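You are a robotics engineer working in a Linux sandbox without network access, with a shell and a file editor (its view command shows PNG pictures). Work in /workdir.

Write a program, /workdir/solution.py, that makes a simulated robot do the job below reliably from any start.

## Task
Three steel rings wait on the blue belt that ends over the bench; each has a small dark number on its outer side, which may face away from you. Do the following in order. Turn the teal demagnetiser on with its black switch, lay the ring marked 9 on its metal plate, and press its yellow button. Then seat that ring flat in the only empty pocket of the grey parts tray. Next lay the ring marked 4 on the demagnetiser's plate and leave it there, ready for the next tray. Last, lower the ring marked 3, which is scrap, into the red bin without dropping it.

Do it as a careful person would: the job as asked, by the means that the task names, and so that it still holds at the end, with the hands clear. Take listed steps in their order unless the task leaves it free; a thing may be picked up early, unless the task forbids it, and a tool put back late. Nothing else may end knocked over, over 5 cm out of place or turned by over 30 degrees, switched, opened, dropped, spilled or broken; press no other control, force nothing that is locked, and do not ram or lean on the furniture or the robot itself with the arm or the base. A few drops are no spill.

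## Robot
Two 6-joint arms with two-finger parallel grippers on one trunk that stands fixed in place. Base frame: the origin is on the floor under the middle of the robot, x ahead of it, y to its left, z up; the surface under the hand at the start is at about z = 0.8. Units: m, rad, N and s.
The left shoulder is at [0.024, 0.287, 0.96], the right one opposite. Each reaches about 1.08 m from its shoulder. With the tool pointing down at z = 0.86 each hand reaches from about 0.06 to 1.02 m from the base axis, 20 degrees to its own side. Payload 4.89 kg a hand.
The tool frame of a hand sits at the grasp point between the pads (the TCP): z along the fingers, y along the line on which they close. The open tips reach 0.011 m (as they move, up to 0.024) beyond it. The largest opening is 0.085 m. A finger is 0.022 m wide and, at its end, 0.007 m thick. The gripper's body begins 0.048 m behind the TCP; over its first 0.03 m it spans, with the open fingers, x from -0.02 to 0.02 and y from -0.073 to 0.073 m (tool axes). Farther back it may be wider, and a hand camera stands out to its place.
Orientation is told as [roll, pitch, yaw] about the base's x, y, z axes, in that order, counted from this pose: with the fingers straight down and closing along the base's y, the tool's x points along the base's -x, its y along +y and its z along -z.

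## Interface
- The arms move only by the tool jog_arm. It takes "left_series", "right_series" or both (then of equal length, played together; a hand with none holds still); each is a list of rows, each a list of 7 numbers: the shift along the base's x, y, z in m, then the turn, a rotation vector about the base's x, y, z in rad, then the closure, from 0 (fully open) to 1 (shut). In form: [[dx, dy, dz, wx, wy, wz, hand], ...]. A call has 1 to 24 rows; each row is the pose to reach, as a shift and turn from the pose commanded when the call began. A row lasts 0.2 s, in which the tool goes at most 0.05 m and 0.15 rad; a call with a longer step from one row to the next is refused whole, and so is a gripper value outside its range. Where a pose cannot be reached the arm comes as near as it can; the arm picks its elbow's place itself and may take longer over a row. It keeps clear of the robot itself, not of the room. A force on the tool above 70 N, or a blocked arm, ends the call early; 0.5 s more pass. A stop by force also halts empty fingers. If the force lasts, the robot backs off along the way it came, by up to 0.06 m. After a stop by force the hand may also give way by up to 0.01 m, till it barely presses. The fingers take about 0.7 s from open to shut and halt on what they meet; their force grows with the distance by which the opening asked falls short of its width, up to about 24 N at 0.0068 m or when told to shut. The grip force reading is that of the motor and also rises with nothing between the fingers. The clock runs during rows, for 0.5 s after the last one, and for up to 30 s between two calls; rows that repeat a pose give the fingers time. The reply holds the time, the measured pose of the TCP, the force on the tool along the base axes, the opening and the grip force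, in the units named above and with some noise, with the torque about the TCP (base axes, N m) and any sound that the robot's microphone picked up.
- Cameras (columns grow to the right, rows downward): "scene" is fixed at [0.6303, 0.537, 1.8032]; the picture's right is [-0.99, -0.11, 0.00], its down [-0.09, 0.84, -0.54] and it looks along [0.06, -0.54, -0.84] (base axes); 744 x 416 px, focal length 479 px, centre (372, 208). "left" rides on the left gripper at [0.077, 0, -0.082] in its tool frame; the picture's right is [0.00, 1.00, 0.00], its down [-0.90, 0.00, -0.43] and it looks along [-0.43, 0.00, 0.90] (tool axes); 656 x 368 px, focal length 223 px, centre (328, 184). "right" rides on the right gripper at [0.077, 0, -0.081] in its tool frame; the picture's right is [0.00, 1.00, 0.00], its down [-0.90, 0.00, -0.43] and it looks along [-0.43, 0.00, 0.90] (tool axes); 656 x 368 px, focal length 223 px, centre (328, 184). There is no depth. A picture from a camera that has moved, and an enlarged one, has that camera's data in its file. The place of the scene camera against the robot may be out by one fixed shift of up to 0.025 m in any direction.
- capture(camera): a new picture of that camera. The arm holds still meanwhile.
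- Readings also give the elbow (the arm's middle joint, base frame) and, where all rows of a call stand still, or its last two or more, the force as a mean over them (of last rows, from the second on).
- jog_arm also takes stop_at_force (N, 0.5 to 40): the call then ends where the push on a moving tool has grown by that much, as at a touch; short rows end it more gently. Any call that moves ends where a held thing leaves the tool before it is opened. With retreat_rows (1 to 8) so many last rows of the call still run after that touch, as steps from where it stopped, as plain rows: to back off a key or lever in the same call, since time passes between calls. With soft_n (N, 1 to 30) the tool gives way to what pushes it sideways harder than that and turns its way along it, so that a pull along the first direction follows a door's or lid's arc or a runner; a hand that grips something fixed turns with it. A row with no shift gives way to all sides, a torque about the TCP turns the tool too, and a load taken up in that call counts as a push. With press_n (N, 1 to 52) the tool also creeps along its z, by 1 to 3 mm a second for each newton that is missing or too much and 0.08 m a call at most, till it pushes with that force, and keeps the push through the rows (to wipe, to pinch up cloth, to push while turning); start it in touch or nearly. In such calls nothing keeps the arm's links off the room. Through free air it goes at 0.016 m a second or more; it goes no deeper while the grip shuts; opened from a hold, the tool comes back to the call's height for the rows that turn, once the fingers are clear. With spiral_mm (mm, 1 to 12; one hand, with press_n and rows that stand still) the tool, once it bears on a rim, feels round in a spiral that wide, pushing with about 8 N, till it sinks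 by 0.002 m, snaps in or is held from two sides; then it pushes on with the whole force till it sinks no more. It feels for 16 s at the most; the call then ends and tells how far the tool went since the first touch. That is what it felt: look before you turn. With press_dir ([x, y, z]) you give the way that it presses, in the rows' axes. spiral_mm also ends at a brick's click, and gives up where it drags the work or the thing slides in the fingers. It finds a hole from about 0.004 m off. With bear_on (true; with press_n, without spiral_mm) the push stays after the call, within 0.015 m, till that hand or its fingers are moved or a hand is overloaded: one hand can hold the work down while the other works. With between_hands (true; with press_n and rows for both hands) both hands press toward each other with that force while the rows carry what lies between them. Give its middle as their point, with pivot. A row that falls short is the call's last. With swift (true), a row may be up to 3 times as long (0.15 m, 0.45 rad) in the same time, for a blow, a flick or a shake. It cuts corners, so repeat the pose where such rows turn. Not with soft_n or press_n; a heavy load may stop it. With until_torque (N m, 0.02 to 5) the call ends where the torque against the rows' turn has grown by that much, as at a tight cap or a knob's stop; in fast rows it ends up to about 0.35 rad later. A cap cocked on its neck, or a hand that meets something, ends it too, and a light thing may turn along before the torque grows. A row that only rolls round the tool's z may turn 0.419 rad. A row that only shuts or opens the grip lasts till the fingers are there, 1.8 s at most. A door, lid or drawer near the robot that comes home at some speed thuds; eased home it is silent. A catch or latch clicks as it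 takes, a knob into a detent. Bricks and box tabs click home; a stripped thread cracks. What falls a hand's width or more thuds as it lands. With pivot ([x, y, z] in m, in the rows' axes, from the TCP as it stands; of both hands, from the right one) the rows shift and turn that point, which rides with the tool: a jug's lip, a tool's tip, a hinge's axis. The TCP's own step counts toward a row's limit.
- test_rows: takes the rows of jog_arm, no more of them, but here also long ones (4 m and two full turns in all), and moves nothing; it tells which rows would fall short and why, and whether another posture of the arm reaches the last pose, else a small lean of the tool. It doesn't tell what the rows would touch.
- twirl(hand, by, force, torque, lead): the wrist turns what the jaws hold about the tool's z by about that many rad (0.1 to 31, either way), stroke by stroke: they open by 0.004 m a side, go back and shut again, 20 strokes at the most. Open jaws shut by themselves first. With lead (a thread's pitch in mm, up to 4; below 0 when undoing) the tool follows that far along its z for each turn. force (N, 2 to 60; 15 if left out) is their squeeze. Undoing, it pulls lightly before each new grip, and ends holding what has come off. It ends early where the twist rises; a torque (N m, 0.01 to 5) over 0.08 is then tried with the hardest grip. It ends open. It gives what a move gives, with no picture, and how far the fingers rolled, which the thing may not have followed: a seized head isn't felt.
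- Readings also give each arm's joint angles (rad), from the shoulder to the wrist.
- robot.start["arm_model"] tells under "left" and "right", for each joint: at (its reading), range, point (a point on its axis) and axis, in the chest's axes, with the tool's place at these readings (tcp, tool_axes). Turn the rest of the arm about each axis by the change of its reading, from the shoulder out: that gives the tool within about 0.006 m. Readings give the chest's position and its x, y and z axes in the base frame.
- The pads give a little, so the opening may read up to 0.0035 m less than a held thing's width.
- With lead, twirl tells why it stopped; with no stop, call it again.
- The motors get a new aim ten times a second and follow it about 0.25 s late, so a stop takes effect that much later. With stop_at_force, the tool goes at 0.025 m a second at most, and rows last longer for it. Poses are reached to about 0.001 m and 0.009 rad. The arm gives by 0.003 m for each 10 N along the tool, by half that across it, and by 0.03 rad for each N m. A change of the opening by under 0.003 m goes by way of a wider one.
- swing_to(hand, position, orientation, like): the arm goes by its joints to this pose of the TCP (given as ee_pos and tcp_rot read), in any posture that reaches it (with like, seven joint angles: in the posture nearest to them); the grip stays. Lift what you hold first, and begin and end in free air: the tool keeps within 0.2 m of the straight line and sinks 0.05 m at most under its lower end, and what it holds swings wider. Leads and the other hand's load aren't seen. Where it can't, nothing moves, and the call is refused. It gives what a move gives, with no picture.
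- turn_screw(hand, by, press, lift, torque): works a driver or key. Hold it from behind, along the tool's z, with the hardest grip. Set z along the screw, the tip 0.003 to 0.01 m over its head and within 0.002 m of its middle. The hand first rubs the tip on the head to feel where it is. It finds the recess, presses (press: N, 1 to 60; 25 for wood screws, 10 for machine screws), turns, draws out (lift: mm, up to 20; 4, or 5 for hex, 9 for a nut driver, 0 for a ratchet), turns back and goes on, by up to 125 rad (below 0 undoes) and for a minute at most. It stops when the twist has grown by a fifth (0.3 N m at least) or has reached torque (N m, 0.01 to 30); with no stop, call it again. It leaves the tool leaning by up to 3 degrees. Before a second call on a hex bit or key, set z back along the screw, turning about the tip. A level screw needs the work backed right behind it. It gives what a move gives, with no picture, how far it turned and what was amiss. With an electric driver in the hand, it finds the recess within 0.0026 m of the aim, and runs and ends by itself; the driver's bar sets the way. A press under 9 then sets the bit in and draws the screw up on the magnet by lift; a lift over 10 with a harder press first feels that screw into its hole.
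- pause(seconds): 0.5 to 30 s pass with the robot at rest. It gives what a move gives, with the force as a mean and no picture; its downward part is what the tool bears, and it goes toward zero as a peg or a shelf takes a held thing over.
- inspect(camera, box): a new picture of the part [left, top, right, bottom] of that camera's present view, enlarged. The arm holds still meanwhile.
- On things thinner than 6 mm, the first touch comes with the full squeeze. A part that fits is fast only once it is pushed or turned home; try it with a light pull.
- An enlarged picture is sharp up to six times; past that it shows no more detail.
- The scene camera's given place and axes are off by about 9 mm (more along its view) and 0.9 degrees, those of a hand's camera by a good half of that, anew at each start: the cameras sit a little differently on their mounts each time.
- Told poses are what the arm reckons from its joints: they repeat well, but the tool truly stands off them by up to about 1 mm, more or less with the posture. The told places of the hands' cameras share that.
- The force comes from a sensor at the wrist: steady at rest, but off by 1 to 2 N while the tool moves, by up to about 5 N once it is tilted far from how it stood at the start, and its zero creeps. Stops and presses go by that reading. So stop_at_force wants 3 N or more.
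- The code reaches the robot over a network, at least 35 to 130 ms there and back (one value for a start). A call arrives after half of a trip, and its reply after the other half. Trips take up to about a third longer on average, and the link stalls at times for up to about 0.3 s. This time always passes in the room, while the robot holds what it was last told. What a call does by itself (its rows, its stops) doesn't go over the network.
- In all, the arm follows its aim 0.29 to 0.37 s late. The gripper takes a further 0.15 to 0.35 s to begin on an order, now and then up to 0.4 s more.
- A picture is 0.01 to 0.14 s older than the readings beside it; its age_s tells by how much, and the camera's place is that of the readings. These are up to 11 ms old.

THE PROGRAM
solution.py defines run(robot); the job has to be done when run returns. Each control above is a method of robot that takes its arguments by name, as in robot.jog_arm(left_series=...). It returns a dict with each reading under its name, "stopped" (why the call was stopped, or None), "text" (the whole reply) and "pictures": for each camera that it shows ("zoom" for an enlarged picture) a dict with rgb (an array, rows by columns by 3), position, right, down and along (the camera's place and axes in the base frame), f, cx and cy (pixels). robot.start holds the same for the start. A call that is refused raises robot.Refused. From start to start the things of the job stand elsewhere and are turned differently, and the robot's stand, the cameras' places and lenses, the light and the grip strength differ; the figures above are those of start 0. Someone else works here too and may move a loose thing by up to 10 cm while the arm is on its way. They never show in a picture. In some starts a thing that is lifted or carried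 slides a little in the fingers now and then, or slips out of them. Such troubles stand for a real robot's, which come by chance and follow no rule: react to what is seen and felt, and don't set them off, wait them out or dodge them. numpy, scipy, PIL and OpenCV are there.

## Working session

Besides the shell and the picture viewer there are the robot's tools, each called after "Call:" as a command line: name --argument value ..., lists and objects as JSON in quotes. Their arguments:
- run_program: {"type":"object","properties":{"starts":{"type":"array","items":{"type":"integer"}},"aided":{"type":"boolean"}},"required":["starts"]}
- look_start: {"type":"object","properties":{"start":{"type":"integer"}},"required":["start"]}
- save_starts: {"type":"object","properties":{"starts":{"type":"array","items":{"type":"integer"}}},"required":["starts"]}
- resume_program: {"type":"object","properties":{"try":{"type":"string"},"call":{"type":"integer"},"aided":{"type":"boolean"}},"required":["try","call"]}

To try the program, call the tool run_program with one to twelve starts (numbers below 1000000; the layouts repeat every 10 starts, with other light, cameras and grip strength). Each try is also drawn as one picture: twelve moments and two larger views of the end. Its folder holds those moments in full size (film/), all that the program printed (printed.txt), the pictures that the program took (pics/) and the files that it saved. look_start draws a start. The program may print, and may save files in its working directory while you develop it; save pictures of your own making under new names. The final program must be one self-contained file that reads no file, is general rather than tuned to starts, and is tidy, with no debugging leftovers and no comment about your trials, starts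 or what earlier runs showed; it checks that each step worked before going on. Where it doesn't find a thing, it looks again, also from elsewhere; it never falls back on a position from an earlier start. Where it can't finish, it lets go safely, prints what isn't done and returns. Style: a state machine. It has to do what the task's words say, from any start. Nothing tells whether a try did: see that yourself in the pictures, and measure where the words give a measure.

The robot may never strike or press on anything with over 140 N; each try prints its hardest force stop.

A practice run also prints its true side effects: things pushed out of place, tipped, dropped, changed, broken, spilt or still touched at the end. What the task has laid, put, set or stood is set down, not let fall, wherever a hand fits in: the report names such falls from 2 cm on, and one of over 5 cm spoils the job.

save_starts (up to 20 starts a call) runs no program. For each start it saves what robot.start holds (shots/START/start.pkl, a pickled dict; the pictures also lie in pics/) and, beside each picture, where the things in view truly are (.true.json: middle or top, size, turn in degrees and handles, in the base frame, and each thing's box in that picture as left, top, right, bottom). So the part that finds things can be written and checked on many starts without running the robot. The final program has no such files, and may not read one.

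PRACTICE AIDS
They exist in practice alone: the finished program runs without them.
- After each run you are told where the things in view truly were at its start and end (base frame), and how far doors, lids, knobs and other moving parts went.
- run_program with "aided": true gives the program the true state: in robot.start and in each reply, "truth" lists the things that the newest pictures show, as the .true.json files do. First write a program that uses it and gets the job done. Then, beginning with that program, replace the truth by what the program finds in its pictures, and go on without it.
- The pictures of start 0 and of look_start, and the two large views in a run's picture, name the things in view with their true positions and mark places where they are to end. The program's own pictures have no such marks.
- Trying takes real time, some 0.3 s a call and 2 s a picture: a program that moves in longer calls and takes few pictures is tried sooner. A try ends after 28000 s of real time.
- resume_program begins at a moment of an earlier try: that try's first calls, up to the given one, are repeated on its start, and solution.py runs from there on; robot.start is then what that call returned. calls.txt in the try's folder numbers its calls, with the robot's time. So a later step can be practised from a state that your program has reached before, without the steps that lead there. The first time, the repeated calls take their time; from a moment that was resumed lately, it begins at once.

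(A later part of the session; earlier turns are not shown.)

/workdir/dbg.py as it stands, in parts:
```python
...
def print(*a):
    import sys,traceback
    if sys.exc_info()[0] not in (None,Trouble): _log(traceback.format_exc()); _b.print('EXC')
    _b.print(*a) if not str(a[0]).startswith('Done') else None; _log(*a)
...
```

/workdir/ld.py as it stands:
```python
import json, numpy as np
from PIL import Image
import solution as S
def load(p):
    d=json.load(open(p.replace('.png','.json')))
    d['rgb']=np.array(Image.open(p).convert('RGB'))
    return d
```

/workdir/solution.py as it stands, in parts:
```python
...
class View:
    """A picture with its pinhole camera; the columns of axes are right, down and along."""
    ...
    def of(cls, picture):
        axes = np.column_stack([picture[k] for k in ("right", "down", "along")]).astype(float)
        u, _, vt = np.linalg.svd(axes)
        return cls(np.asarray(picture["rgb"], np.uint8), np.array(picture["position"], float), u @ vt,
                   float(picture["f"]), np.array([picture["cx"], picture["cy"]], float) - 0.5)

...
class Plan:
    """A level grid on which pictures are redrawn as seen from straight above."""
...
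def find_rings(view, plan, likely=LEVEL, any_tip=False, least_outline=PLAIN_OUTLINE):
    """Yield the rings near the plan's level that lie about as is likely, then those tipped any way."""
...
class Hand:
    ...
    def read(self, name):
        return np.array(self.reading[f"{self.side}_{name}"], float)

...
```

Call:
run_program --starts '[204870,315981,426092,537103,648214,759325,860436,971547,182658,293769]'

```text
start 204870: the program ran to its end; ended at 323 s after 189 calls; force stops 0; side effects: none; picture: runs/030_start204870/film.png
truly, at the start (base frame, m): demagnetiser switch middle [0.822, 0.33, 0.862], turned to 0.0 degrees (shut 0.0, open 60.0); steel ring middle [1.081, -0.205, 0.893], turned 82.0 degrees; demagnetiser plate top [0.82, 0.2, 0.85], turned -90.0 degrees; demagnetiser pulse button middle [0.768, 0.318, 0.856], slid to -0.0 (shut 0.0, open 0.004); third tray pocket top [0.559, 0.157, 0.805], turned -90.0 degrees; steel ring middle [0.745, -0.216, 0.893], turned 111.0 degrees; steel ring middle [0.581, -0.218, 0.893], turned 106.0 degrees; reject bin top [0.323, -0.296, 0.804], turned -154.0 degrees; steel ring middle [0.559, 0.25, 0.818], turned -90.0 degrees; steel ring middle [0.559, 0.343, 0.818], turned -90.0 degrees; parts tray middle [0.605, 0.25, 0.809], turned -90.0 degrees; bench scale tare button middle [0.524, 0.465, 0.819], slid to -0.0 (shut 0.0, open 0.002); steel ring middle [0.652, 0.25, 0.818], turned -22.0 degrees; steel ring middle [0.652, 0.343, 0.818], turned -39.0 degrees; reject bin middle [0.323, -0.296, 0.862], turned -154.0 degrees; steel ring middle [0.652, 0.157, 0.818], turned -90.0 degrees
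truly, at the end (base frame, m): demagnetiser switch middle [0.822, 0.33, 0.862], turned to 60.0 degrees (shut 0.0, open 60.0); steel ring middle [0.558, 0.158, 0.818], turned 132.0 degrees; demagnetiser plate top [0.82, 0.2, 0.85], turned -90.0 degrees; demagnetiser pulse button middle [0.768, 0.318, 0.856], slid to -0.0 (shut 0.0, open 0.004); third tray pocket top [0.559, 0.157, 0.805], turned -90.0 degrees; steel ring middle [0.819, 0.201, 0.863], turned 111.0 degrees; steel ring middle [0.306, -0.303, 0.817], turned 107.0 degrees; reject bin top [0.323, -0.296, 0.804], turned -154.0 degrees; steel ring middle [0.559, 0.343, 0.818], turned -90.0 degrees; bench scale middle [0.61, 0.52, 0.809], turned -90.0 degrees; reject bin middle [0.323, -0.296, 0.862], turned -154.0 degrees; height gauge lever middle [0.648, -0.693, 0.938], turned to -0.0 degrees (shut 0.0, open 60.0); steel ring middle [0.652, 0.343, 0.818], turned -39.0 degrees; steel ring middle [0.559, 0.25, 0.818], turned -90.0 degrees; parts tray middle [0.605, 0.25, 0.809], turned -90.0 degrees; steel ring middle [0.652, 0.25, 0.818], turned -22.0 degrees
truly, parts that move: demagnetiser switch turns from 0 (shut) to 60 (open) degrees: 0 at the start, 0 to 60 on the way, 60 at the end; demagnetiser pulse button slides from 0 (shut) to 4 (open) mm: -0 at the start, -0 to 3.4 on the way, -0 at the end; bench scale tare button slides from 0 (shut) to 2 (open) mm: -0 at the start, -0 to -0 on the way, -0 at the end; height gauge lever turns from 0 (shut) to 60 (open) degrees: -0 at the start, -0 to -0 on the way, -0 at the end; spray bottle trigger turns from 0 (shut) to 20 (open) degrees: -0 at the start, -0 to -0 on the way, -0 at the end; ramp roller turns from 0 (shut) to 360 (open) degrees: 0 at the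 start, 0 to 0 on the way, 0 at the end; ramp roller turns from 0 (shut) to 360 (open) degrees: 0 at the start, 0 to 0 on the way, 0 at the end; ramp roller turns from 0 (shut) to 360 (open) degrees: 0 at the start, 0 to 0 on the way, 0 at the end
Done: switch the demagnetiser on.
Done: lay ring 9 on the plate.
Done: press the yellow button.
Done: seat ring 9 in the tray.
Done: lay ring 4 on the plate.
Done: lower ring 3 into the bin.
The job is done.

start 315981: the program ran to its end; ended at 281 s after 183 calls; force stops 0; side effects: none; picture: runs/030_start315981/film.png
truly, at the start (base frame, m): demagnetiser switch middle [0.822, 0.23, 0.862], turned to 0.0 degrees (shut 0.0, open 60.0); steel ring middle [0.872, -0.29, 0.893], turned -146.0 degrees; demagnetiser plate top [0.82, 0.1, 0.85], turned -90.0 degrees; demagnetiser pulse button middle [0.768, 0.218, 0.856], slid to -0.0 (shut 0.0, open 0.004); third tray pocket top [0.559, 0.057, 0.805], turned -90.0 degrees; steel ring middle [0.752, -0.339, 0.893], turned 88.0 degrees; steel ring middle [0.649, -0.325, 0.893], turned -169.0 degrees; reject bin top [0.333, -0.416, 0.804], turned -158.0 degrees; reject bin middle [0.333, -0.416, 0.862], turned -158.0 degrees; steel ring middle [0.559, 0.15, 0.818], turned -90.0 degrees; steel ring middle [0.559, 0.243, 0.818], turned -90.0 degrees
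truly, at the end (base frame, m): demagnetiser switch middle [0.822, 0.23, 0.862], turned to 60.0 degrees (shut 0.0, open 60.0); steel ring middle [0.559, 0.056, 0.818], turned -146.0 degrees; demagnetiser plate top [0.82, 0.1, 0.85], turned -90.0 degrees; demagnetiser pulse button middle [0.768, 0.218, 0.856], slid to -0.0 (shut 0.0, open 0.004); third tray pocket top [0.559, 0.057, 0.805], turned -90.0 degrees; steel ring middle [0.821, 0.099, 0.863], turned 88.0 degrees; steel ring middle [0.316, -0.422, 0.817], turned -166.0 degrees; reject bin top [0.333, -0.416, 0.804], turned -158.0 degrees; bench scale tare button middle [0.524, 0.365, 0.819], slid to -0.0 (shut 0.0, open 0.002); reject bin middle [0.333, -0.416, 0.862], turned -158.0 degrees; bench scale middle [0.61, 0.42, 0.809], turned -90.0 degrees; steel ring middle [0.559, 0.243, 0.818], turned -90.0 degrees; steel ring middle [0.652, 0.243, 0.818], turned -39.0 degrees; steel ring middle [0.559, 0.15, 0.818], turned -90.0 degrees
truly, parts that move: demagnetiser switch turns from 0 (shut) to 60 (open) degrees: 0 at the start, 0 to 60 on the way, 60 at the end; demagnetiser pulse button slides from 0 (shut) to 4 (open) mm: -0 at the start, -0 to 3.7 on the way, -0 at the end; bench scale tare button slides from 0 (shut) to 2 (open) mm: -0 at the start, -0 to -0 on the way, -0 at the end; ramp roller turns from 0 (shut) to 360 (open) degrees: 0 at the start, 0 to 0 on the way, 0 at the end; ramp roller turns from 0 (shut) to 360 (open) degrees: 0 at the start, 0 to 0 on the way, 0 at the end; ramp roller turns from 0 (shut) to 360 (open) degrees: 0 at the start, 0 to 0 on the way, 0 at the end; ramp roller turns from 0 (shut) to 360 (open) degrees: 0 at the start, 0 to 0 on the way, 0 at the end; ramp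 roller turns from 0 (shut) to 360 (open) degrees: 0 at the start, 0 to 0 on the way, 0 at the end
Done: switch the demagnetiser on.
Done: lay ring 9 on the plate.
Done: press the yellow button.
Done: seat ring 9 in the tray.
Done: lay ring 4 on the plate.
Done: lower ring 3 into the bin.
The job is done.

start 426092: the program ran to its end; ended at 300 s after 194 calls; force stops 0; side effects: none; picture: runs/030_start426092/film.png
truly, at the start (base frame, m): demagnetiser switch middle [0.772, 0.28, 0.862], turned to 0.0 degrees (shut 0.0, open 60.0); steel ring middle [1.107, -0.283, 0.893], turned 177.0 degrees; demagnetiser plate top [0.77, 0.15, 0.85], turned -90.0 degrees; demagnetiser pulse button middle [0.718, 0.268, 0.856], slid to -0.0 (shut 0.0, open 0.004); third tray pocket top [0.509, 0.107, 0.805], turned -90.0 degrees; steel ring middle [0.679, -0.269, 0.893], turned -86.0 degrees; steel ring middle [0.504, -0.257, 0.893], turned -167.0 degrees; reject bin top [0.314, -0.358, 0.804], turned 170.0 degrees; steel ring middle [0.509, 0.2, 0.818], turned -90.0 degrees; steel ring middle [0.602, 0.107, 0.818], turned -90.0 degrees; parts tray middle [0.555, 0.2, 0.809], turned -90.0 degrees; steel ring middle [0.602, 0.2, 0.818], turned -22.0 degrees; steel ring middle [0.509, 0.293, 0.818], turned -90.0 degrees; reject bin middle [0.314, -0.358, 0.862], turned 170.0 degrees; steel ring middle [0.602, 0.293, 0.818], turned -39.0 degrees
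truly, at the end (base frame, m): demagnetiser switch middle [0.772, 0.28, 0.862], turned to 60.0 degrees (shut 0.0, open 60.0); steel ring middle [0.509, 0.107, 0.818], turned -115.0 degrees; demagnetiser plate top [0.77, 0.15, 0.85], turned -90.0 degrees; demagnetiser pulse button middle [0.718, 0.268, 0.856], slid to -0.0 (shut 0.0, open 0.004); third tray pocket top [0.509, 0.107, 0.805], turned -90.0 degrees; steel ring middle [0.77, 0.15, 0.863], turned -87.0 degrees; steel ring middle [0.296, -0.354, 0.817], turned -167.0 degrees; bench scale middle [0.56, 0.47, 0.809], turned -90.0 degrees; reject bin middle [0.314, -0.358, 0.862], turned 170.0 degrees; steel ring middle [0.602, 0.293, 0.818], turned -39.0 degrees; height gauge lever middle [0.598, -0.743, 0.938], turned to -0.0 degrees (shut 0.0, open 60.0); steel ring middle [0.509, 0.2, 0.818], turned -90.0 degrees; steel ring middle [0.602, 0.2, 0.818], turned -22.0 degrees; parts tray middle [0.555, 0.2, 0.809], turned -90.0 degrees; height gauge middle [0.62, -0.7, 0.905], turned -90.0 degrees; height gauge zero button middle [0.685, -0.655, 0.839], slid to -0.0 (shut 0.0, open 0.004)
truly, parts that move: demagnetiser switch turns from 0 (shut) to 60 (open) degrees: 0 at the start, 0 to 60 on the way, 60 at the end; demagnetiser pulse button slides from 0 (shut) to 4 (open) mm: -0 at the start, -0 to 3.4 on the way, -0 at the end; height gauge lever turns from 0 (shut) to 60 (open) degrees: -0 at the start, -0 to -0 on the way, -0 at the end; bench scale tare button slides from 0 (shut) to 2 (open) mm: -0 at the start, -0 to -0 on the way, -0 at the end; height gauge zero button slides from 0 (shut) to 4 (open) mm: -0 at the start, -0 to -0 on the way, -0 at the end; ramp roller turns from 0 (shut) to 360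 (open) degrees: 0 at the start, 0 to 0 on the way, 0 at the end; ramp roller turns from 0 (shut) to 360 (open) degrees: 0 at the start, 0 to 0 on the way, 0 at the end; ramp roller turns from 0 (shut) to 360 (open) degrees: 0 at the start, 0 to 0 on the way, 0 at the end
Done: switch the demagnetiser on.
Done: lay ring 9 on the plate.
Done: press the yellow button.
seat_first_ring: ring 9 is not where it was
Done: seat ring 9 in the tray.
Done: lay ring 4 on the plate.
Done: lower ring 3 into the bin.
The job is done.

start 537103: the program ran to its end; ended at 303 s after 192 calls; force stops 0; side effects: none; picture: runs/030_start537103/film.png
truly, at the start (base frame, m): demagnetiser switch middle [0.822, 0.23, 0.862], turned to 0.0 degrees (shut 0.0, open 60.0); steel ring middle [0.862, -0.298, 0.893], turned -127.0 degrees; demagnetiser plate top [0.82, 0.1, 0.85], turned -90.0 degrees; demagnetiser pulse button middle [0.768, 0.218, 0.856], slid to -0.0 (shut 0.0, open 0.004); third tray pocket top [0.559, 0.057, 0.805], turned -90.0 degrees; steel ring middle [0.73, -0.294, 0.893], turned 31.0 degrees; steel ring middle [0.57, -0.285, 0.893], turned 101.0 degrees; steel ring middle [0.559, 0.15, 0.818], turned -90.0 degrees; steel ring middle [0.559, 0.243, 0.818], turned -90.0 degrees; steel ring middle [0.652, 0.15, 0.818], turned -22.0 degrees; parts tray middle [0.605, 0.15, 0.809], turned -90.0 degrees; steel ring middle [0.652, 0.243, 0.818], turned -39.0 degrees; reject bin middle [0.331, -0.288, 0.862], turned 165.0 degrees; steel ring middle [0.652, 0.057, 0.818], turned -90.0 degrees; bench scale tare button middle [0.524, 0.365, 0.819], slid to -0.0 (shut 0.0, open 0.002); bench scale middle [0.61, 0.42, 0.809], turned -90.0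 degrees
truly, at the end (base frame, m): demagnetiser switch middle [0.822, 0.23, 0.862], turned to 60.0 degrees (shut 0.0, open 60.0); steel ring middle [0.559, 0.057, 0.818], turned -131.0 degrees; demagnetiser plate top [0.82, 0.1, 0.85], turned -90.0 degrees; demagnetiser pulse button middle [0.768, 0.218, 0.856], slid to -0.0 (shut 0.0, open 0.004); third tray pocket top [0.559, 0.057, 0.805], turned -90.0 degrees; steel ring middle [0.822, 0.101, 0.863], turned 30.0 degrees; steel ring middle [0.313, -0.281, 0.817], turned 106.0 degrees; reject bin top [0.331, -0.288, 0.804], turned 165.0 degrees; bench scale tare button middle [0.524, 0.365, 0.819], slid to -0.0 (shut 0.0, open 0.002); bench scale middle [0.61, 0.42, 0.809], turned -90.0 degrees; reject bin middle [0.331, -0.288, 0.862], turned 165.0 degrees; steel ring middle [0.559, 0.243, 0.818], turned -90.0 degrees; steel ring middle [0.652, 0.243, 0.818], turned -39.0 degrees; steel ring middle [0.559, 0.15, 0.818], turned -90.0 degrees
truly, parts that move: demagnetiser switch turns from 0 (shut) to 60 (open) degrees: 0 at the start, 0 to 60 on the way, 60 at the end; demagnetiser pulse button slides from 0 (shut) to 4 (open) mm: -0 at the start, -0 to 3.5 on the way, -0 at the end; bench scale tare button slides from 0 (shut) to 2 (open) mm: -0 at the start, -0 to -0 on the way, -0 at the end; ramp roller turns from 0 (shut) to 360 (open) degrees: 0 at the start, 0 to 0 on the way, 0 at the end; ramp roller turns from 0 (shut) to 360 (open) degrees: 0 at the start, 0 to 0 on the way, 0 at the end; ramp roller turns from 0 (shut) to 360 (open) degrees: 0 at the start, 0 to 0 on the way, 0 at the end; ramp roller turns from 0 (shut) to 360 (open) degrees: 0 at the start, 0 to 0 on the way, 0 at the end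; ramp roller turns from 0 (shut) to 360 (open) degrees: 0 at the start, 0 to 0 on the way, 0 at the end
Done: switch the demagnetiser on.
Done: lay ring 9 on the plate.
Done: press the yellow button.
seat_first_ring: ring 9 is not where it was
Done: seat ring 9 in the tray.
Done: lay ring 4 on the plate.
Done: lower ring 3 into the bin.
The job is done.

start 648214: the program ran to its end; ended at 312 s after 186 calls; force stops 0; side effects: none; picture: runs/030_start648214/film.png
truly, at the start (base frame, m): demagnetiser switch middle [0.822, 0.23, 0.862], turned to 0.0 degrees (shut 0.0, open 60.0); steel ring middle [1.05, -0.312, 0.893], turned 53.0 degrees; demagnetiser plate top [0.82, 0.1, 0.85], turned -90.0 degrees; demagnetiser pulse button middle [0.768, 0.218, 0.856], slid to -0.0 (shut 0.0, open 0.004); third tray pocket top [0.559, 0.057, 0.805], turned -90.0 degrees; steel ring middle [0.78, -0.314, 0.893], turned -98.0 degrees; steel ring middle [0.561, -0.291, 0.893], turned -56.0 degrees; reject bin top [0.336, -0.42, 0.804], turned -134.0 degrees; steel ring middle [0.559, 0.243, 0.818], turned -90.0 degrees; steel ring middle [0.559, 0.15, 0.818], turned -90.0 degrees; steel ring middle [0.652, 0.243, 0.818], turned -39.0 degrees; reject bin middle [0.336, -0.42, 0.862], turned -134.0 degrees; steel ring middle [0.652, 0.15, 0.818], turned -22.0 degrees; parts tray middle [0.605, 0.15, 0.809], turned -90.0 degrees; bench scale tare button middle [0.524, 0.365, 0.819], slid to -0.0 (shut 0.0, open 0.002); steel ring middle [0.652, 0.057, 0.818], turned -90.0 degrees
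truly, at the end (base frame, m): demagnetiser switch middle [0.822, 0.23, 0.862], turned to 60.0 degrees (shut 0.0, open 60.0); steel ring middle [0.558, 0.057, 0.818], turned 68.0 degrees; demagnetiser plate top [0.82, 0.1, 0.85], turned -90.0 degrees; demagnetiser pulse button middle [0.768, 0.218, 0.856], slid to -0.0 (shut 0.0, open 0.004); third tray pocket top [0.559, 0.057, 0.805], turned -90.0 degrees; steel ring middle [0.82, 0.1, 0.863], turned -97.0 degrees; steel ring middle [0.321, -0.432, 0.817], turned -159.0 degrees; reject bin top [0.336, -0.42, 0.804], turned -134.0 degrees; bench scale tare button middle [0.524, 0.365, 0.819], slid to -0.0 (shut 0.0, open 0.002); reject bin middle [0.336, -0.42, 0.862], turned -134.0 degrees; bench scale middle [0.61, 0.42, 0.809], turned -90.0 degrees; steel ring middle [0.559, 0.243, 0.818], turned -90.0 degrees; steel ring middle [0.652, 0.243, 0.818], turned -39.0 degrees; steel ring middle [0.559, 0.15, 0.818], turned -90.0 degrees
truly, parts that move: demagnetiser switch turns from 0 (shut) to 60 (open) degrees: 0 at the start, 0 to 60 on the way, 60 at the end; demagnetiser pulse button slides from 0 (shut) to 4 (open) mm: -0 at the start, -0 to 3.4 on the way, -0 at the end; bench scale tare button slides from 0 (shut) to 2 (open) mm: -0 at the start, -0 to -0 on the way, -0 at the end; ramp roller turns from 0 (shut) to 360 (open) degrees: 0 at the start, 0 to 0 on the way, 0 at the end; ramp roller turns from 0 (shut) to 360 (open) degrees: 0 at the start, 0 to 0 on the way, 0 at the end; ramp roller turns from 0 (shut) to 360 (open) degrees: 0 at the start, 0 to 0 on the way, 0 at the end; ramp roller turns from 0 (shut) to 360 (open) degrees: 0 at the start, 0 to 0 on the way, 0 at the end; ramp roller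 turns from 0 (shut) to 360 (open) degrees: 0 at the start, 0 to 0 on the way, 0 at the end
Done: switch the demagnetiser on.
Done: lay ring 9 on the plate.
Done: press the yellow button.
Done: seat ring 9 in the tray.
Done: lay ring 4 on the plate.
Done: lower ring 3 into the bin.
The job is done.

start 759325: the program ran to its end; ended at 317 s after 204 calls; force stops 0; side effects: none; picture: runs/030_start759325/film.png
truly, at the start (base frame, m): demagnetiser switch middle [0.872, 0.23, 0.862], turned to 0.0 degrees (shut 0.0, open 60.0); steel ring middle [0.973, -0.292, 0.893], turned 124.0 degrees; demagnetiser plate top [0.87, 0.1, 0.85], turned -90.0 degrees; demagnetiser pulse button middle [0.818, 0.218, 0.856], slid to -0.0 (shut 0.0, open 0.004); third tray pocket top [0.609, 0.057, 0.805], turned -90.0 degrees; steel ring middle [0.81, -0.289, 0.893], turned 99.0 degrees; steel ring middle [0.617, -0.308, 0.893], turned 31.0 degrees; reject bin top [0.378, -0.469, 0.804], turned 46.0 degrees; steel ring middle [0.609, 0.15, 0.818], turned -90.0 degrees; reject bin middle [0.378, -0.469, 0.862], turned 46.0 degrees; steel ring middle [0.609, 0.243, 0.818], turned -90.0 degrees
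truly, at the end (base frame, m): demagnetiser switch middle [0.872, 0.23, 0.862], turned to 60.0 degrees (shut 0.0, open 60.0); steel ring middle [0.609, 0.057, 0.818], turned 128.0 degrees; demagnetiser plate top [0.87, 0.1, 0.85], turned -90.0 degrees; demagnetiser pulse button middle [0.818, 0.218, 0.856], slid to -0.0 (shut 0.0, open 0.004); third tray pocket top [0.609, 0.057, 0.805], turned -90.0 degrees; steel ring middle [0.87, 0.099, 0.863], turned 99.0 degrees; steel ring middle [0.365, -0.485, 0.817], turned 38.0 degrees; reject bin top [0.378, -0.469, 0.804], turned 46.0 degrees; reject bin middle [0.378, -0.469, 0.862], turned 46.0 degrees; bench scale tare button middle [0.574, 0.365, 0.819], slid to -0.0 (shut 0.0, open 0.002); bench scale middle [0.66, 0.42, 0.809], turned -90.0 degrees; steel ring middle [0.609, 0.243, 0.818], turned -90.0 degrees; steel ring middle [0.702, 0.243, 0.818], turned -39.0 degrees; steel ring middle [0.609, 0.15, 0.818], turned -90.0 degrees
truly, parts that move: demagnetiser switch turns from 0 (shut) to 60 (open) degrees: 0 at the start, 0 to 60 on the way, 60 at the end; demagnetiser pulse button slides from 0 (shut) to 4 (open) mm: -0 at the start, -0 to 3.4 on the way, -0 at the end; bench scale tare button slides from 0 (shut) to 2 (open) mm: -0 at the start, -0 to -0 on the way, -0 at the end; ramp roller turns from 0 (shut) to 360 (open) degrees: 0 at the start, 0 to 0 on the way, 0 at the end; ramp roller turns from 0 (shut) to 360 (open) degrees: 0 at the start, 0 to 0 on the way, 0 at the end; ramp roller turns from 0 (shut) to 360 (open) degrees: 0 at the start, 0 to 0 on the way, 0 at the end; ramp roller turns from 0 (shut) to 360 (open) degrees: 0 at the start, 0 to 0 on the way, 0 at the end; ramp roller turns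 from 0 (shut) to 360 (open) degrees: 0 at the start, 0 to 0 on the way, 0 at the end
Done: switch the demagnetiser on.
Done: lay ring 9 on the plate.
Done: press the yellow button.
Done: seat ring 9 in the tray.
Done: lay ring 4 on the plate.
Done: lower ring 3 into the bin.
The job is done.

start 860436: the program ran to its end; ended at 318 s after 192 calls; force stops 0; side effects: none; picture: runs/030_start860436/film.png
truly, at the start (base frame, m): demagnetiser switch middle [0.822, 0.28, 0.862], turned to 0.0 degrees (shut 0.0, open 60.0); steel ring middle [1.032, -0.273, 0.893], turned -2.0 degrees; demagnetiser plate top [0.82, 0.15, 0.85], turned -90.0 degrees; demagnetiser pulse button middle [0.768, 0.268, 0.856], slid to -0.0 (shut 0.0, open 0.004); third tray pocket top [0.559, 0.107, 0.805], turned -90.0 degrees; steel ring middle [0.793, -0.256, 0.893], turned 120.0 degrees; steel ring middle [0.576, -0.253, 0.893], turned 77.0 degrees; steel ring middle [0.559, 0.2, 0.818], turned -90.0 degrees; steel ring middle [0.559, 0.293, 0.818], turned -90.0 degrees; parts tray middle [0.605, 0.2, 0.809], turned -90.0 degrees; steel ring middle [0.652, 0.107, 0.818], turned -90.0 degrees; steel ring middle [0.652, 0.2, 0.818], turned -22.0 degrees
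truly, at the end (base frame, m): demagnetiser switch middle [0.822, 0.28, 0.862], turned to 60.0 degrees (shut 0.0, open 60.0); steel ring middle [0.559, 0.107, 0.818], turned -2.0 degrees; demagnetiser plate top [0.82, 0.15, 0.85], turned -90.0 degrees; demagnetiser pulse button middle [0.768, 0.268, 0.856], slid to -0.0 (shut 0.0, open 0.004); third tray pocket top [0.559, 0.107, 0.805], turned -90.0 degrees; steel ring middle [0.82, 0.15, 0.863], turned 120.0 degrees; steel ring middle [0.329, -0.454, 0.817], turned 105.0 degrees; reject bin top [0.331, -0.436, 0.804], turned 82.0 degrees; bench scale tare button middle [0.524, 0.415, 0.819], slid to -0.0 (shut 0.0, open 0.002); reject bin middle [0.331, -0.436, 0.862], turned 82.0 degrees; bench scale middle [0.61, 0.47, 0.809], turned -90.0 degrees; steel ring middle [0.559, 0.293, 0.818], turned -90.0 degrees; steel ring middle [0.652, 0.293, 0.818], turned -39.0 degrees; steel ring middle [0.559, 0.2, 0.818], turned -90.0 degrees; height gauge lever middle [0.648, -0.743, 0.938], turned to -0.0 degrees (shut 0.0, open 60.0); parts tray middle [0.605, 0.2, 0.809], turned -90.0 degrees
truly, parts that move: demagnetiser switch turns from 0 (shut) to 60 (open) degrees: 0 at the start, 0 to 60 on the way, 60 at the end; demagnetiser pulse button slides from 0 (shut) to 4 (open) mm: -0 at the start, -0 to 3.4 on the way, -0 at the end; height gauge lever turns from 0 (shut) to 60 (open) degrees: -0 at the start, -0 to -0 on the way, -0 at the end; bench scale tare button slides from 0 (shut) to 2 (open) mm: -0 at the start, -0 to -0 on the way, -0 at the end; ramp roller turns from 0 (shut) to 360 (open) degrees: 0 at the start, 0 to 0 on the way, 0 at the end; ramp roller turns from 0 (shut) to 360 (open) degrees: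 0 at the start, 0 to 0 on the way, 0 at the end; ramp roller turns from 0 (shut) to 360 (open) degrees: 0 at the start, 0 to 0 on the way, 0 at the end; ramp roller turns from 0 (shut) to 360 (open) degrees: 0 at the start, 0 to 0 on the way, 0 at the end
Done: switch the demagnetiser on.
Done: lay ring 9 on the plate.
Done: press the yellow button.
Done: seat ring 9 in the tray.
Done: lay ring 4 on the plate.
Done: lower ring 3 into the bin.
The job is done.

start 971547: the program ran to its end; ended at 315 s after 194 calls; force stops 0; side effects: none; picture: runs/030_start971547/film.png
truly, at the start (base frame, m): demagnetiser switch middle [0.822, 0.23, 0.862], turned to 0.0 degrees (shut 0.0, open 60.0); steel ring middle [0.896, -0.308, 0.893], turned -161.0 degrees; demagnetiser plate top [0.82, 0.1, 0.85], turned -90.0 degrees; demagnetiser pulse button middle [0.768, 0.218, 0.856], slid to -0.0 (shut 0.0, open 0.004); third tray pocket top [0.559, 0.057, 0.805], turned -90.0 degrees; steel ring middle [0.693, -0.319, 0.893], turned 118.0 degrees; steel ring middle [0.569, -0.331, 0.893], turned 5.0 degrees; reject bin top [0.329, -0.126, 0.804], turned 65.0 degrees; steel ring middle [0.559, 0.243, 0.818], turned -90.0 degrees; bench scale tare button middle [0.524, 0.365, 0.819], slid to -0.0 (shut 0.0, open 0.002); steel ring middle [0.652, 0.243, 0.818], turned -39.0 degrees; steel ring middle [0.559, 0.15, 0.818], turned -90.0 degrees; bench scale middle [0.61, 0.42, 0.809], turned -90.0 degrees; steel ring middle [0.652, 0.15, 0.818], turned -22.0 degrees; parts tray middle [0.605, 0.15, 0.809], turned -90.0 degrees; reject bin middle [0.329, -0.126, 0.862], turned 65.0 degrees
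truly, at the end (base frame, m): demagnetiser switch middle [0.822, 0.23, 0.862], turned to 60.0 degrees (shut 0.0, open 60.0); steel ring middle [0.558, 0.057, 0.818], turned -161.0 degrees; demagnetiser plate top [0.82, 0.1, 0.85], turned -90.0 degrees; demagnetiser pulse button middle [0.768, 0.218, 0.856], slid to -0.0 (shut 0.0, open 0.004); third tray pocket top [0.559, 0.057, 0.805], turned -90.0 degrees; steel ring middle [0.82, 0.101, 0.863], turned 118.0 degrees; steel ring middle [0.32, -0.143, 0.817], turned 6.0 degrees; reject bin top [0.329, -0.126, 0.804], turned 65.0 degrees; bench scale middle [0.61, 0.42, 0.809], turned -90.0 degrees; steel ring middle [0.559, 0.243, 0.818], turned -90.0 degrees; steel ring middle [0.652, 0.243, 0.818], turned -39.0 degrees; steel ring middle [0.559, 0.15, 0.818], turned -90.0 degrees; spray bottle trigger middle [0.883, 0.595, 1.025], turned to -0.0 degrees (shut 0.0, open 20.0)
truly, parts that move: demagnetiser switch turns from 0 (shut) to 60 (open) degrees: 0 at the start, 0 to 60 on the way, 60 at the end; demagnetiser pulse button slides from 0 (shut) to 4 (open) mm: -0 at the start, -0 to 3.5 on the way, -0 at the end; bench scale tare button slides from 0 (shut) to 2 (open) mm: -0 at the start, -0 to -0 on the way, -0 at the end; spray bottle trigger turns from 0 (shut) to 20 (open) degrees: -0 at the start, -0 to -0 on the way, -0 at the end; ramp roller turns from 0 (shut) to 360 (open) degrees: 0 at the start, 0 to 0 on the way, 0 at the end; ramp roller turns from 0 (shut) to 360 (open) degrees: 0 at the start, 0 to 0 on the way, 0 at the end; ramp roller turns from 0 (shut) to 360 (open) degrees: 0 at the start, 0 to 0 on the way, 0 at the end; ramp roller turns from 0 (shut) to 360 (open) degrees: 0 at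 the start, 0 to 0 on the way, 0 at the end
Done: switch the demagnetiser on.
Done: lay ring 9 on the plate.
Done: press the yellow button.
Done: seat ring 9 in the tray.
Done: lay ring 4 on the plate.
Done: lower ring 3 into the bin.
The job is done.

start 182658: the program ran to its end; ended at 326 s after 202 calls; force stops 0; side effects: none; picture: runs/030_start182658/film.png
truly, at the start (base frame, m): demagnetiser switch middle [0.822, 0.23, 0.862], turned to 0.0 degrees (shut 0.0, open 60.0); steel ring middle [0.957, -0.334, 0.893], turned -5.0 degrees; demagnetiser plate top [0.82, 0.1, 0.85], turned -90.0 degrees; demagnetiser pulse button middle [0.768, 0.218, 0.856], slid to -0.0 (shut 0.0, open 0.004); third tray pocket top [0.559, 0.057, 0.805], turned -90.0 degrees; steel ring middle [0.723, -0.3, 0.893], turned 9.0 degrees; steel ring middle [0.607, -0.31, 0.893], turned -20.0 degrees; reject bin top [0.35, -0.224, 0.804], turned -52.0 degrees; steel ring middle [0.559, 0.15, 0.818], turned -90.0 degrees; steel ring middle [0.559, 0.243, 0.818], turned -90.0 degrees; steel ring middle [0.652, 0.15, 0.818], turned -22.0 degrees; parts tray middle [0.605, 0.15, 0.809], turned -90.0 degrees; steel ring middle [0.652, 0.057, 0.818], turned -90.0 degrees; steel ring middle [0.652, 0.243, 0.818], turned -39.0 degrees; bench scale tare button middle [0.524, 0.365, 0.819], slid to -0.0 (shut 0.0, open 0.002); reject bin middle [0.35, -0.224, 0.862], turned -52.0 degrees
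truly, at the end (base frame, m): demagnetiser switch middle [0.822, 0.23, 0.862], turned to 60.0 degrees (shut 0.0, open 60.0); steel ring middle [0.56, 0.057, 0.818], turned -4.0 degrees; demagnetiser plate top [0.82, 0.1, 0.85], turned -90.0 degrees; demagnetiser pulse button middle [0.768, 0.218, 0.856], slid to -0.0 (shut 0.0, open 0.004); third tray pocket top [0.559, 0.057, 0.805], turned -90.0 degrees; steel ring middle [0.821, 0.101, 0.863], turned 9.0 degrees; steel ring middle [0.338, -0.21, 0.817], turned -22.0 degrees; reject bin top [0.35, -0.224, 0.804], turned -52.0 degrees; bench scale middle [0.61, 0.42, 0.809], turned -90.0 degrees; steel ring middle [0.559, 0.243, 0.818], turned -90.0 degrees; reject bin middle [0.35, -0.224, 0.862], turned -52.0 degrees; steel ring middle [0.652, 0.243, 0.818], turned -39.0 degrees; steel ring middle [0.559, 0.15, 0.818], turned -90.0 degrees; spray bottle trigger middle [0.883, 0.595, 1.025], turned to -0.0 degrees (shut 0.0, open 20.0)
truly, parts that move: demagnetiser switch turns from 0 (shut) to 60 (open) degrees: 0 at the start, 0 to 60 on the way, 60 at the end; demagnetiser pulse button slides from 0 (shut) to 4 (open) mm: -0 at the start, -0 to 3.5 on the way, -0 at the end; bench scale tare button slides from 0 (shut) to 2 (open) mm: -0 at the start, -0 to -0 on the way, -0 at the end; spray bottle trigger turns from 0 (shut) to 20 (open) degrees: -0 at the start, -0 to -0 on the way, -0 at the end; ramp roller turns from 0 (shut) to 360 (open) degrees: 0 at the start, 0 to 0 on the way, 0 at the end; ramp roller turns from 0 (shut) to 360 (open) degrees: 0 at the start, 0 to 0 on the way, 0 at the end; ramp roller turns from 0 (shut) to 360 (open) degrees: 0 at the start, 0 to 0 on the way, 0 at the end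; ramp roller turns from 0 (shut) to 360 (open) degrees: 0 at the start, 0 to 0 on the way, 0 at the end
Done: switch the demagnetiser on.
lay_first_ring: ring 9 is not where it was
Done: lay ring 9 on the plate.
Done: press the yellow button.
Done: seat ring 9 in the tray.
Done: lay ring 4 on the plate.
Done: lower ring 3 into the bin.
The job is done.

start 293769: the program ran to its end; ended at 336 s after 199 calls; force stops 0; side effects: none; picture: runs/030_start293769/film.png
truly, at the start (base frame, m): demagnetiser switch middle [0.872, 0.28, 0.862], turned to 0.0 degrees (shut 0.0, open 60.0); steel ring middle [0.882, -0.241, 0.893], turned 104.0 degrees; demagnetiser plate top [0.87, 0.15, 0.85], turned -90.0 degrees; demagnetiser pulse button middle [0.818, 0.268, 0.856], slid to -0.0 (shut 0.0, open 0.004); third tray pocket top [0.609, 0.107, 0.805], turned -90.0 degrees; steel ring middle [0.745, -0.26, 0.893], turned -65.0 degrees; steel ring middle [0.657, -0.26, 0.893], turned -20.0 degrees; reject bin top [0.438, -0.181, 0.804], turned -19.0 degrees; steel ring middle [0.609, 0.293, 0.818], turned -90.0 degrees; steel ring middle [0.609, 0.2, 0.818], turned -90.0 degrees; steel ring middle [0.702, 0.293, 0.818], turned -39.0 degrees; steel ring middle [0.702, 0.2, 0.818], turned -22.0 degrees; reject bin middle [0.438, -0.181, 0.862], turned -19.0 degrees; parts tray middle [0.655, 0.2, 0.809], turned -90.0 degrees; bench scale tare button middle [0.574, 0.415, 0.819], slid to -0.0 (shut 0.0, open 0.002); steel ring middle [0.702, 0.107, 0.818], turned -90.0 degrees
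truly, at the end (base frame, m): demagnetiser switch middle [0.872, 0.28, 0.862], turned to 60.0 degrees (shut 0.0, open 60.0); steel ring middle [0.608, 0.107, 0.818], turned 129.0 degrees; demagnetiser plate top [0.87, 0.15, 0.85], turned -90.0 degrees; demagnetiser pulse button middle [0.818, 0.268, 0.856], slid to -0.0 (shut 0.0, open 0.004); third tray pocket top [0.609, 0.107, 0.805], turned -90.0 degrees; steel ring middle [0.869, 0.15, 0.863], turned -65.0 degrees; steel ring middle [0.421, -0.178, 0.817], turned -19.0 degrees; reject bin top [0.438, -0.181, 0.804], turned -19.0 degrees; steel ring middle [0.609, 0.293, 0.818], turned -90.0 degrees; bench scale middle [0.66, 0.47, 0.809], turned -90.0 degrees; reject bin middle [0.438, -0.181, 0.862], turned -19.0 degrees; steel ring middle [0.702, 0.293, 0.818], turned -39.0 degrees; steel ring middle [0.609, 0.2, 0.818], turned -90.0 degrees; height gauge lever middle [0.698, -0.743, 0.938], turned to -0.0 degrees (shut 0.0, open 60.0); parts tray middle [0.655, 0.2, 0.809], turned -90.0 degrees
truly, parts that move: demagnetiser switch turns from 0 (shut) to 60 (open) degrees: 0 at the start, 0 to 60 on the way, 60 at the end; demagnetiser pulse button slides from 0 (shut) to 4 (open) mm: -0 at the start, -0 to 3.4 on the way, -0 at the end; bench scale tare button slides from 0 (shut) to 2 (open) mm: -0 at the start, -0 to -0 on the way, -0 at the end; height gauge lever turns from 0 (shut) to 60 (open) degrees: -0 at the start, -0 to -0 on the way, -0 at the end; ramp roller turns from 0 (shut) to 360 (open) degrees: 0 at the start, 0 to 0 on the way, 0 at the end; ramp roller turns from 0 (shut) to 360 (open) degrees: 0 at the start, 0 to 0 on the way, 0 at the end; ramp roller turns from 0 (shut) to 360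 (open) degrees: 0 at the start, 0 to 0 on the way, 0 at the end; ramp roller turns from 0 (shut) to 360 (open) degrees: 0 at the start, 0 to 0 on the way, 0 at the end
Done: switch the demagnetiser on.
Done: lay ring 9 on the plate.
Done: press the yellow button.
Done: seat ring 9 in the tray.
Done: lay ring 4 on the plate.
Done: lower ring 3 into the bin.
The job is done.
```

```bash
cd /workdir && OMP_NUM_THREADS=1 python3 digits_check.py 030; cat > an39.py <<'E'
import sys,glob,numpy as np,solution as S
from ld import load
for s,z,box in (('426092',0.876,((0.62,0.0),(0.92,0.3))),('537103',0.876,((0.67,-0.05),(0.97,0.25))),('182658',0.906,((0.83,-0.45),(1.1,-0.22)))):
    out=[]
    for p in sorted(glob.glob(f'runs/030_start{s}/pics/*_zoom.png')):
        v=S.View.of(load(p))
        for r in S.find_rings(v,S.Plan(*box,z,0.0007),S.LEVEL,False,0.35):
            if abs(r.top[2]-z)<0.012: out.append(f"{p[-12:-9]}:({r.top[0]:.3f},{r.top[1]:.3f},{np.degrees(r.yaw):.0f})")
    print(s,' '.join(out))
E
OMP_NUM_THREADS=1 python3 an39.py; md5sum solution.py solution_030.py
```

```text
426092 104:(0.772,0.151,-114) 190:(0.774,0.150,-87)
537103 098:(0.825,0.094,-127) 105:(0.823,0.105,-126) 123:(0.823,0.105,-126) 127:(0.826,0.107,-126) 130:(0.840,0.151,-131) 134:(0.839,0.154,-131) 135:(0.839,0.154,-131) 139:(0.840,0.151,-131) 142:(0.840,0.151,-131) 146:(0.840,0.151,-131) 187:(0.828,0.105,30) 223:(0.824,0.105,30)
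182658 078:(0.956,-0.334,-5) 085:(0.958,-0.335,-5) 096:(1.027,-0.293,-5) 097:(1.027,-0.293,-5) 102:(1.028,-0.296,-5) 106:(1.028,-0.295,-5) 109:(1.028,-0.295,-5)
fb4215347993ed9f77da5a745f3b9417  solution.py
fb4215347993ed9f77da5a745f3b9417  solution_030.py
```

View /workdir/v/digits.png

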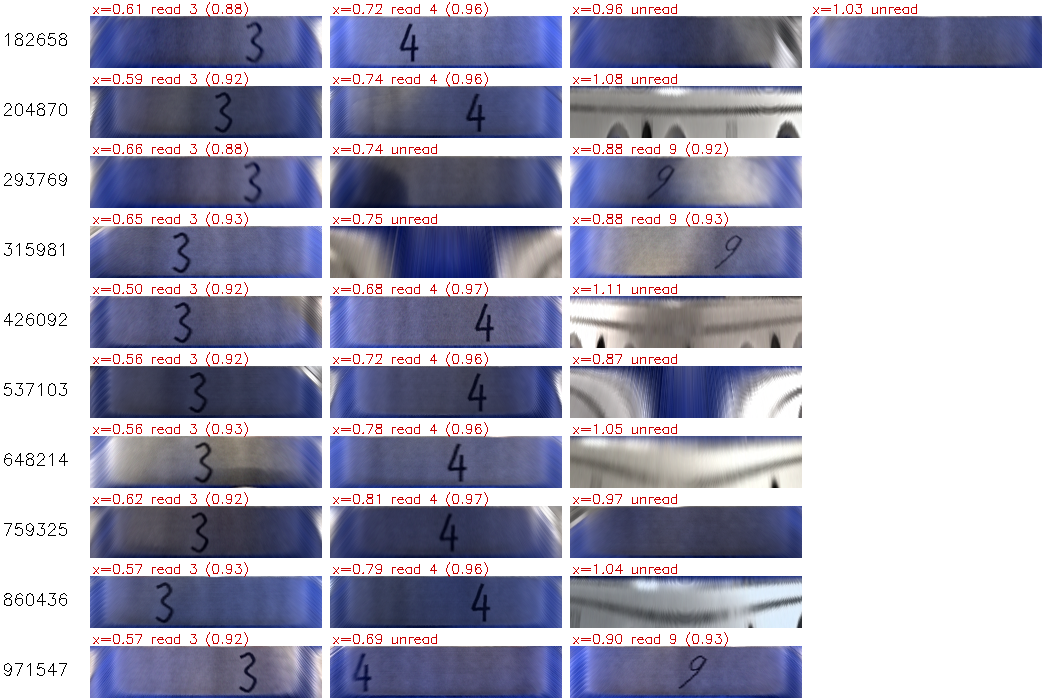

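```bash
cd /workdir && sed -i -e "s/abs(r.top\[2\]-z)<0.012/abs(r.top[2]-z)<0.03/" -e "s/,('537103'.*-0.22)))):/,):/" an39.py && OMP_NUM_THREADS=1 python3 an39.py; cat runs/030_start*/printed.txt | sort | uniq -c; python3 -c "import ast;ast.parse(open('solution.py').read());print('ok')"
```

```text
426092 104:(0.772,0.151,-114) 110:(0.760,0.152,-114) 128:(0.759,0.152,-114) 136:(0.785,0.135,-114) 137:(0.785,0.135,-114) 141:(0.789,0.143,-114) 190:(0.774,0.150,-87) 224:(0.760,0.150,-87)
     10 Done: lay ring 4 on the plate.
     10 Done: lay ring 9 on the plate.
     10 Done: lower ring 3 into the bin.
     10 Done: press the yellow button.
     10 Done: seat ring 9 in the tray.
     10 Done: switch the demagnetiser on.
     10 The job is done.
      1 lay_first_ring: ring 9 is not where it was
      2 seat_first_ring: ring 9 is not where it was
ok
```

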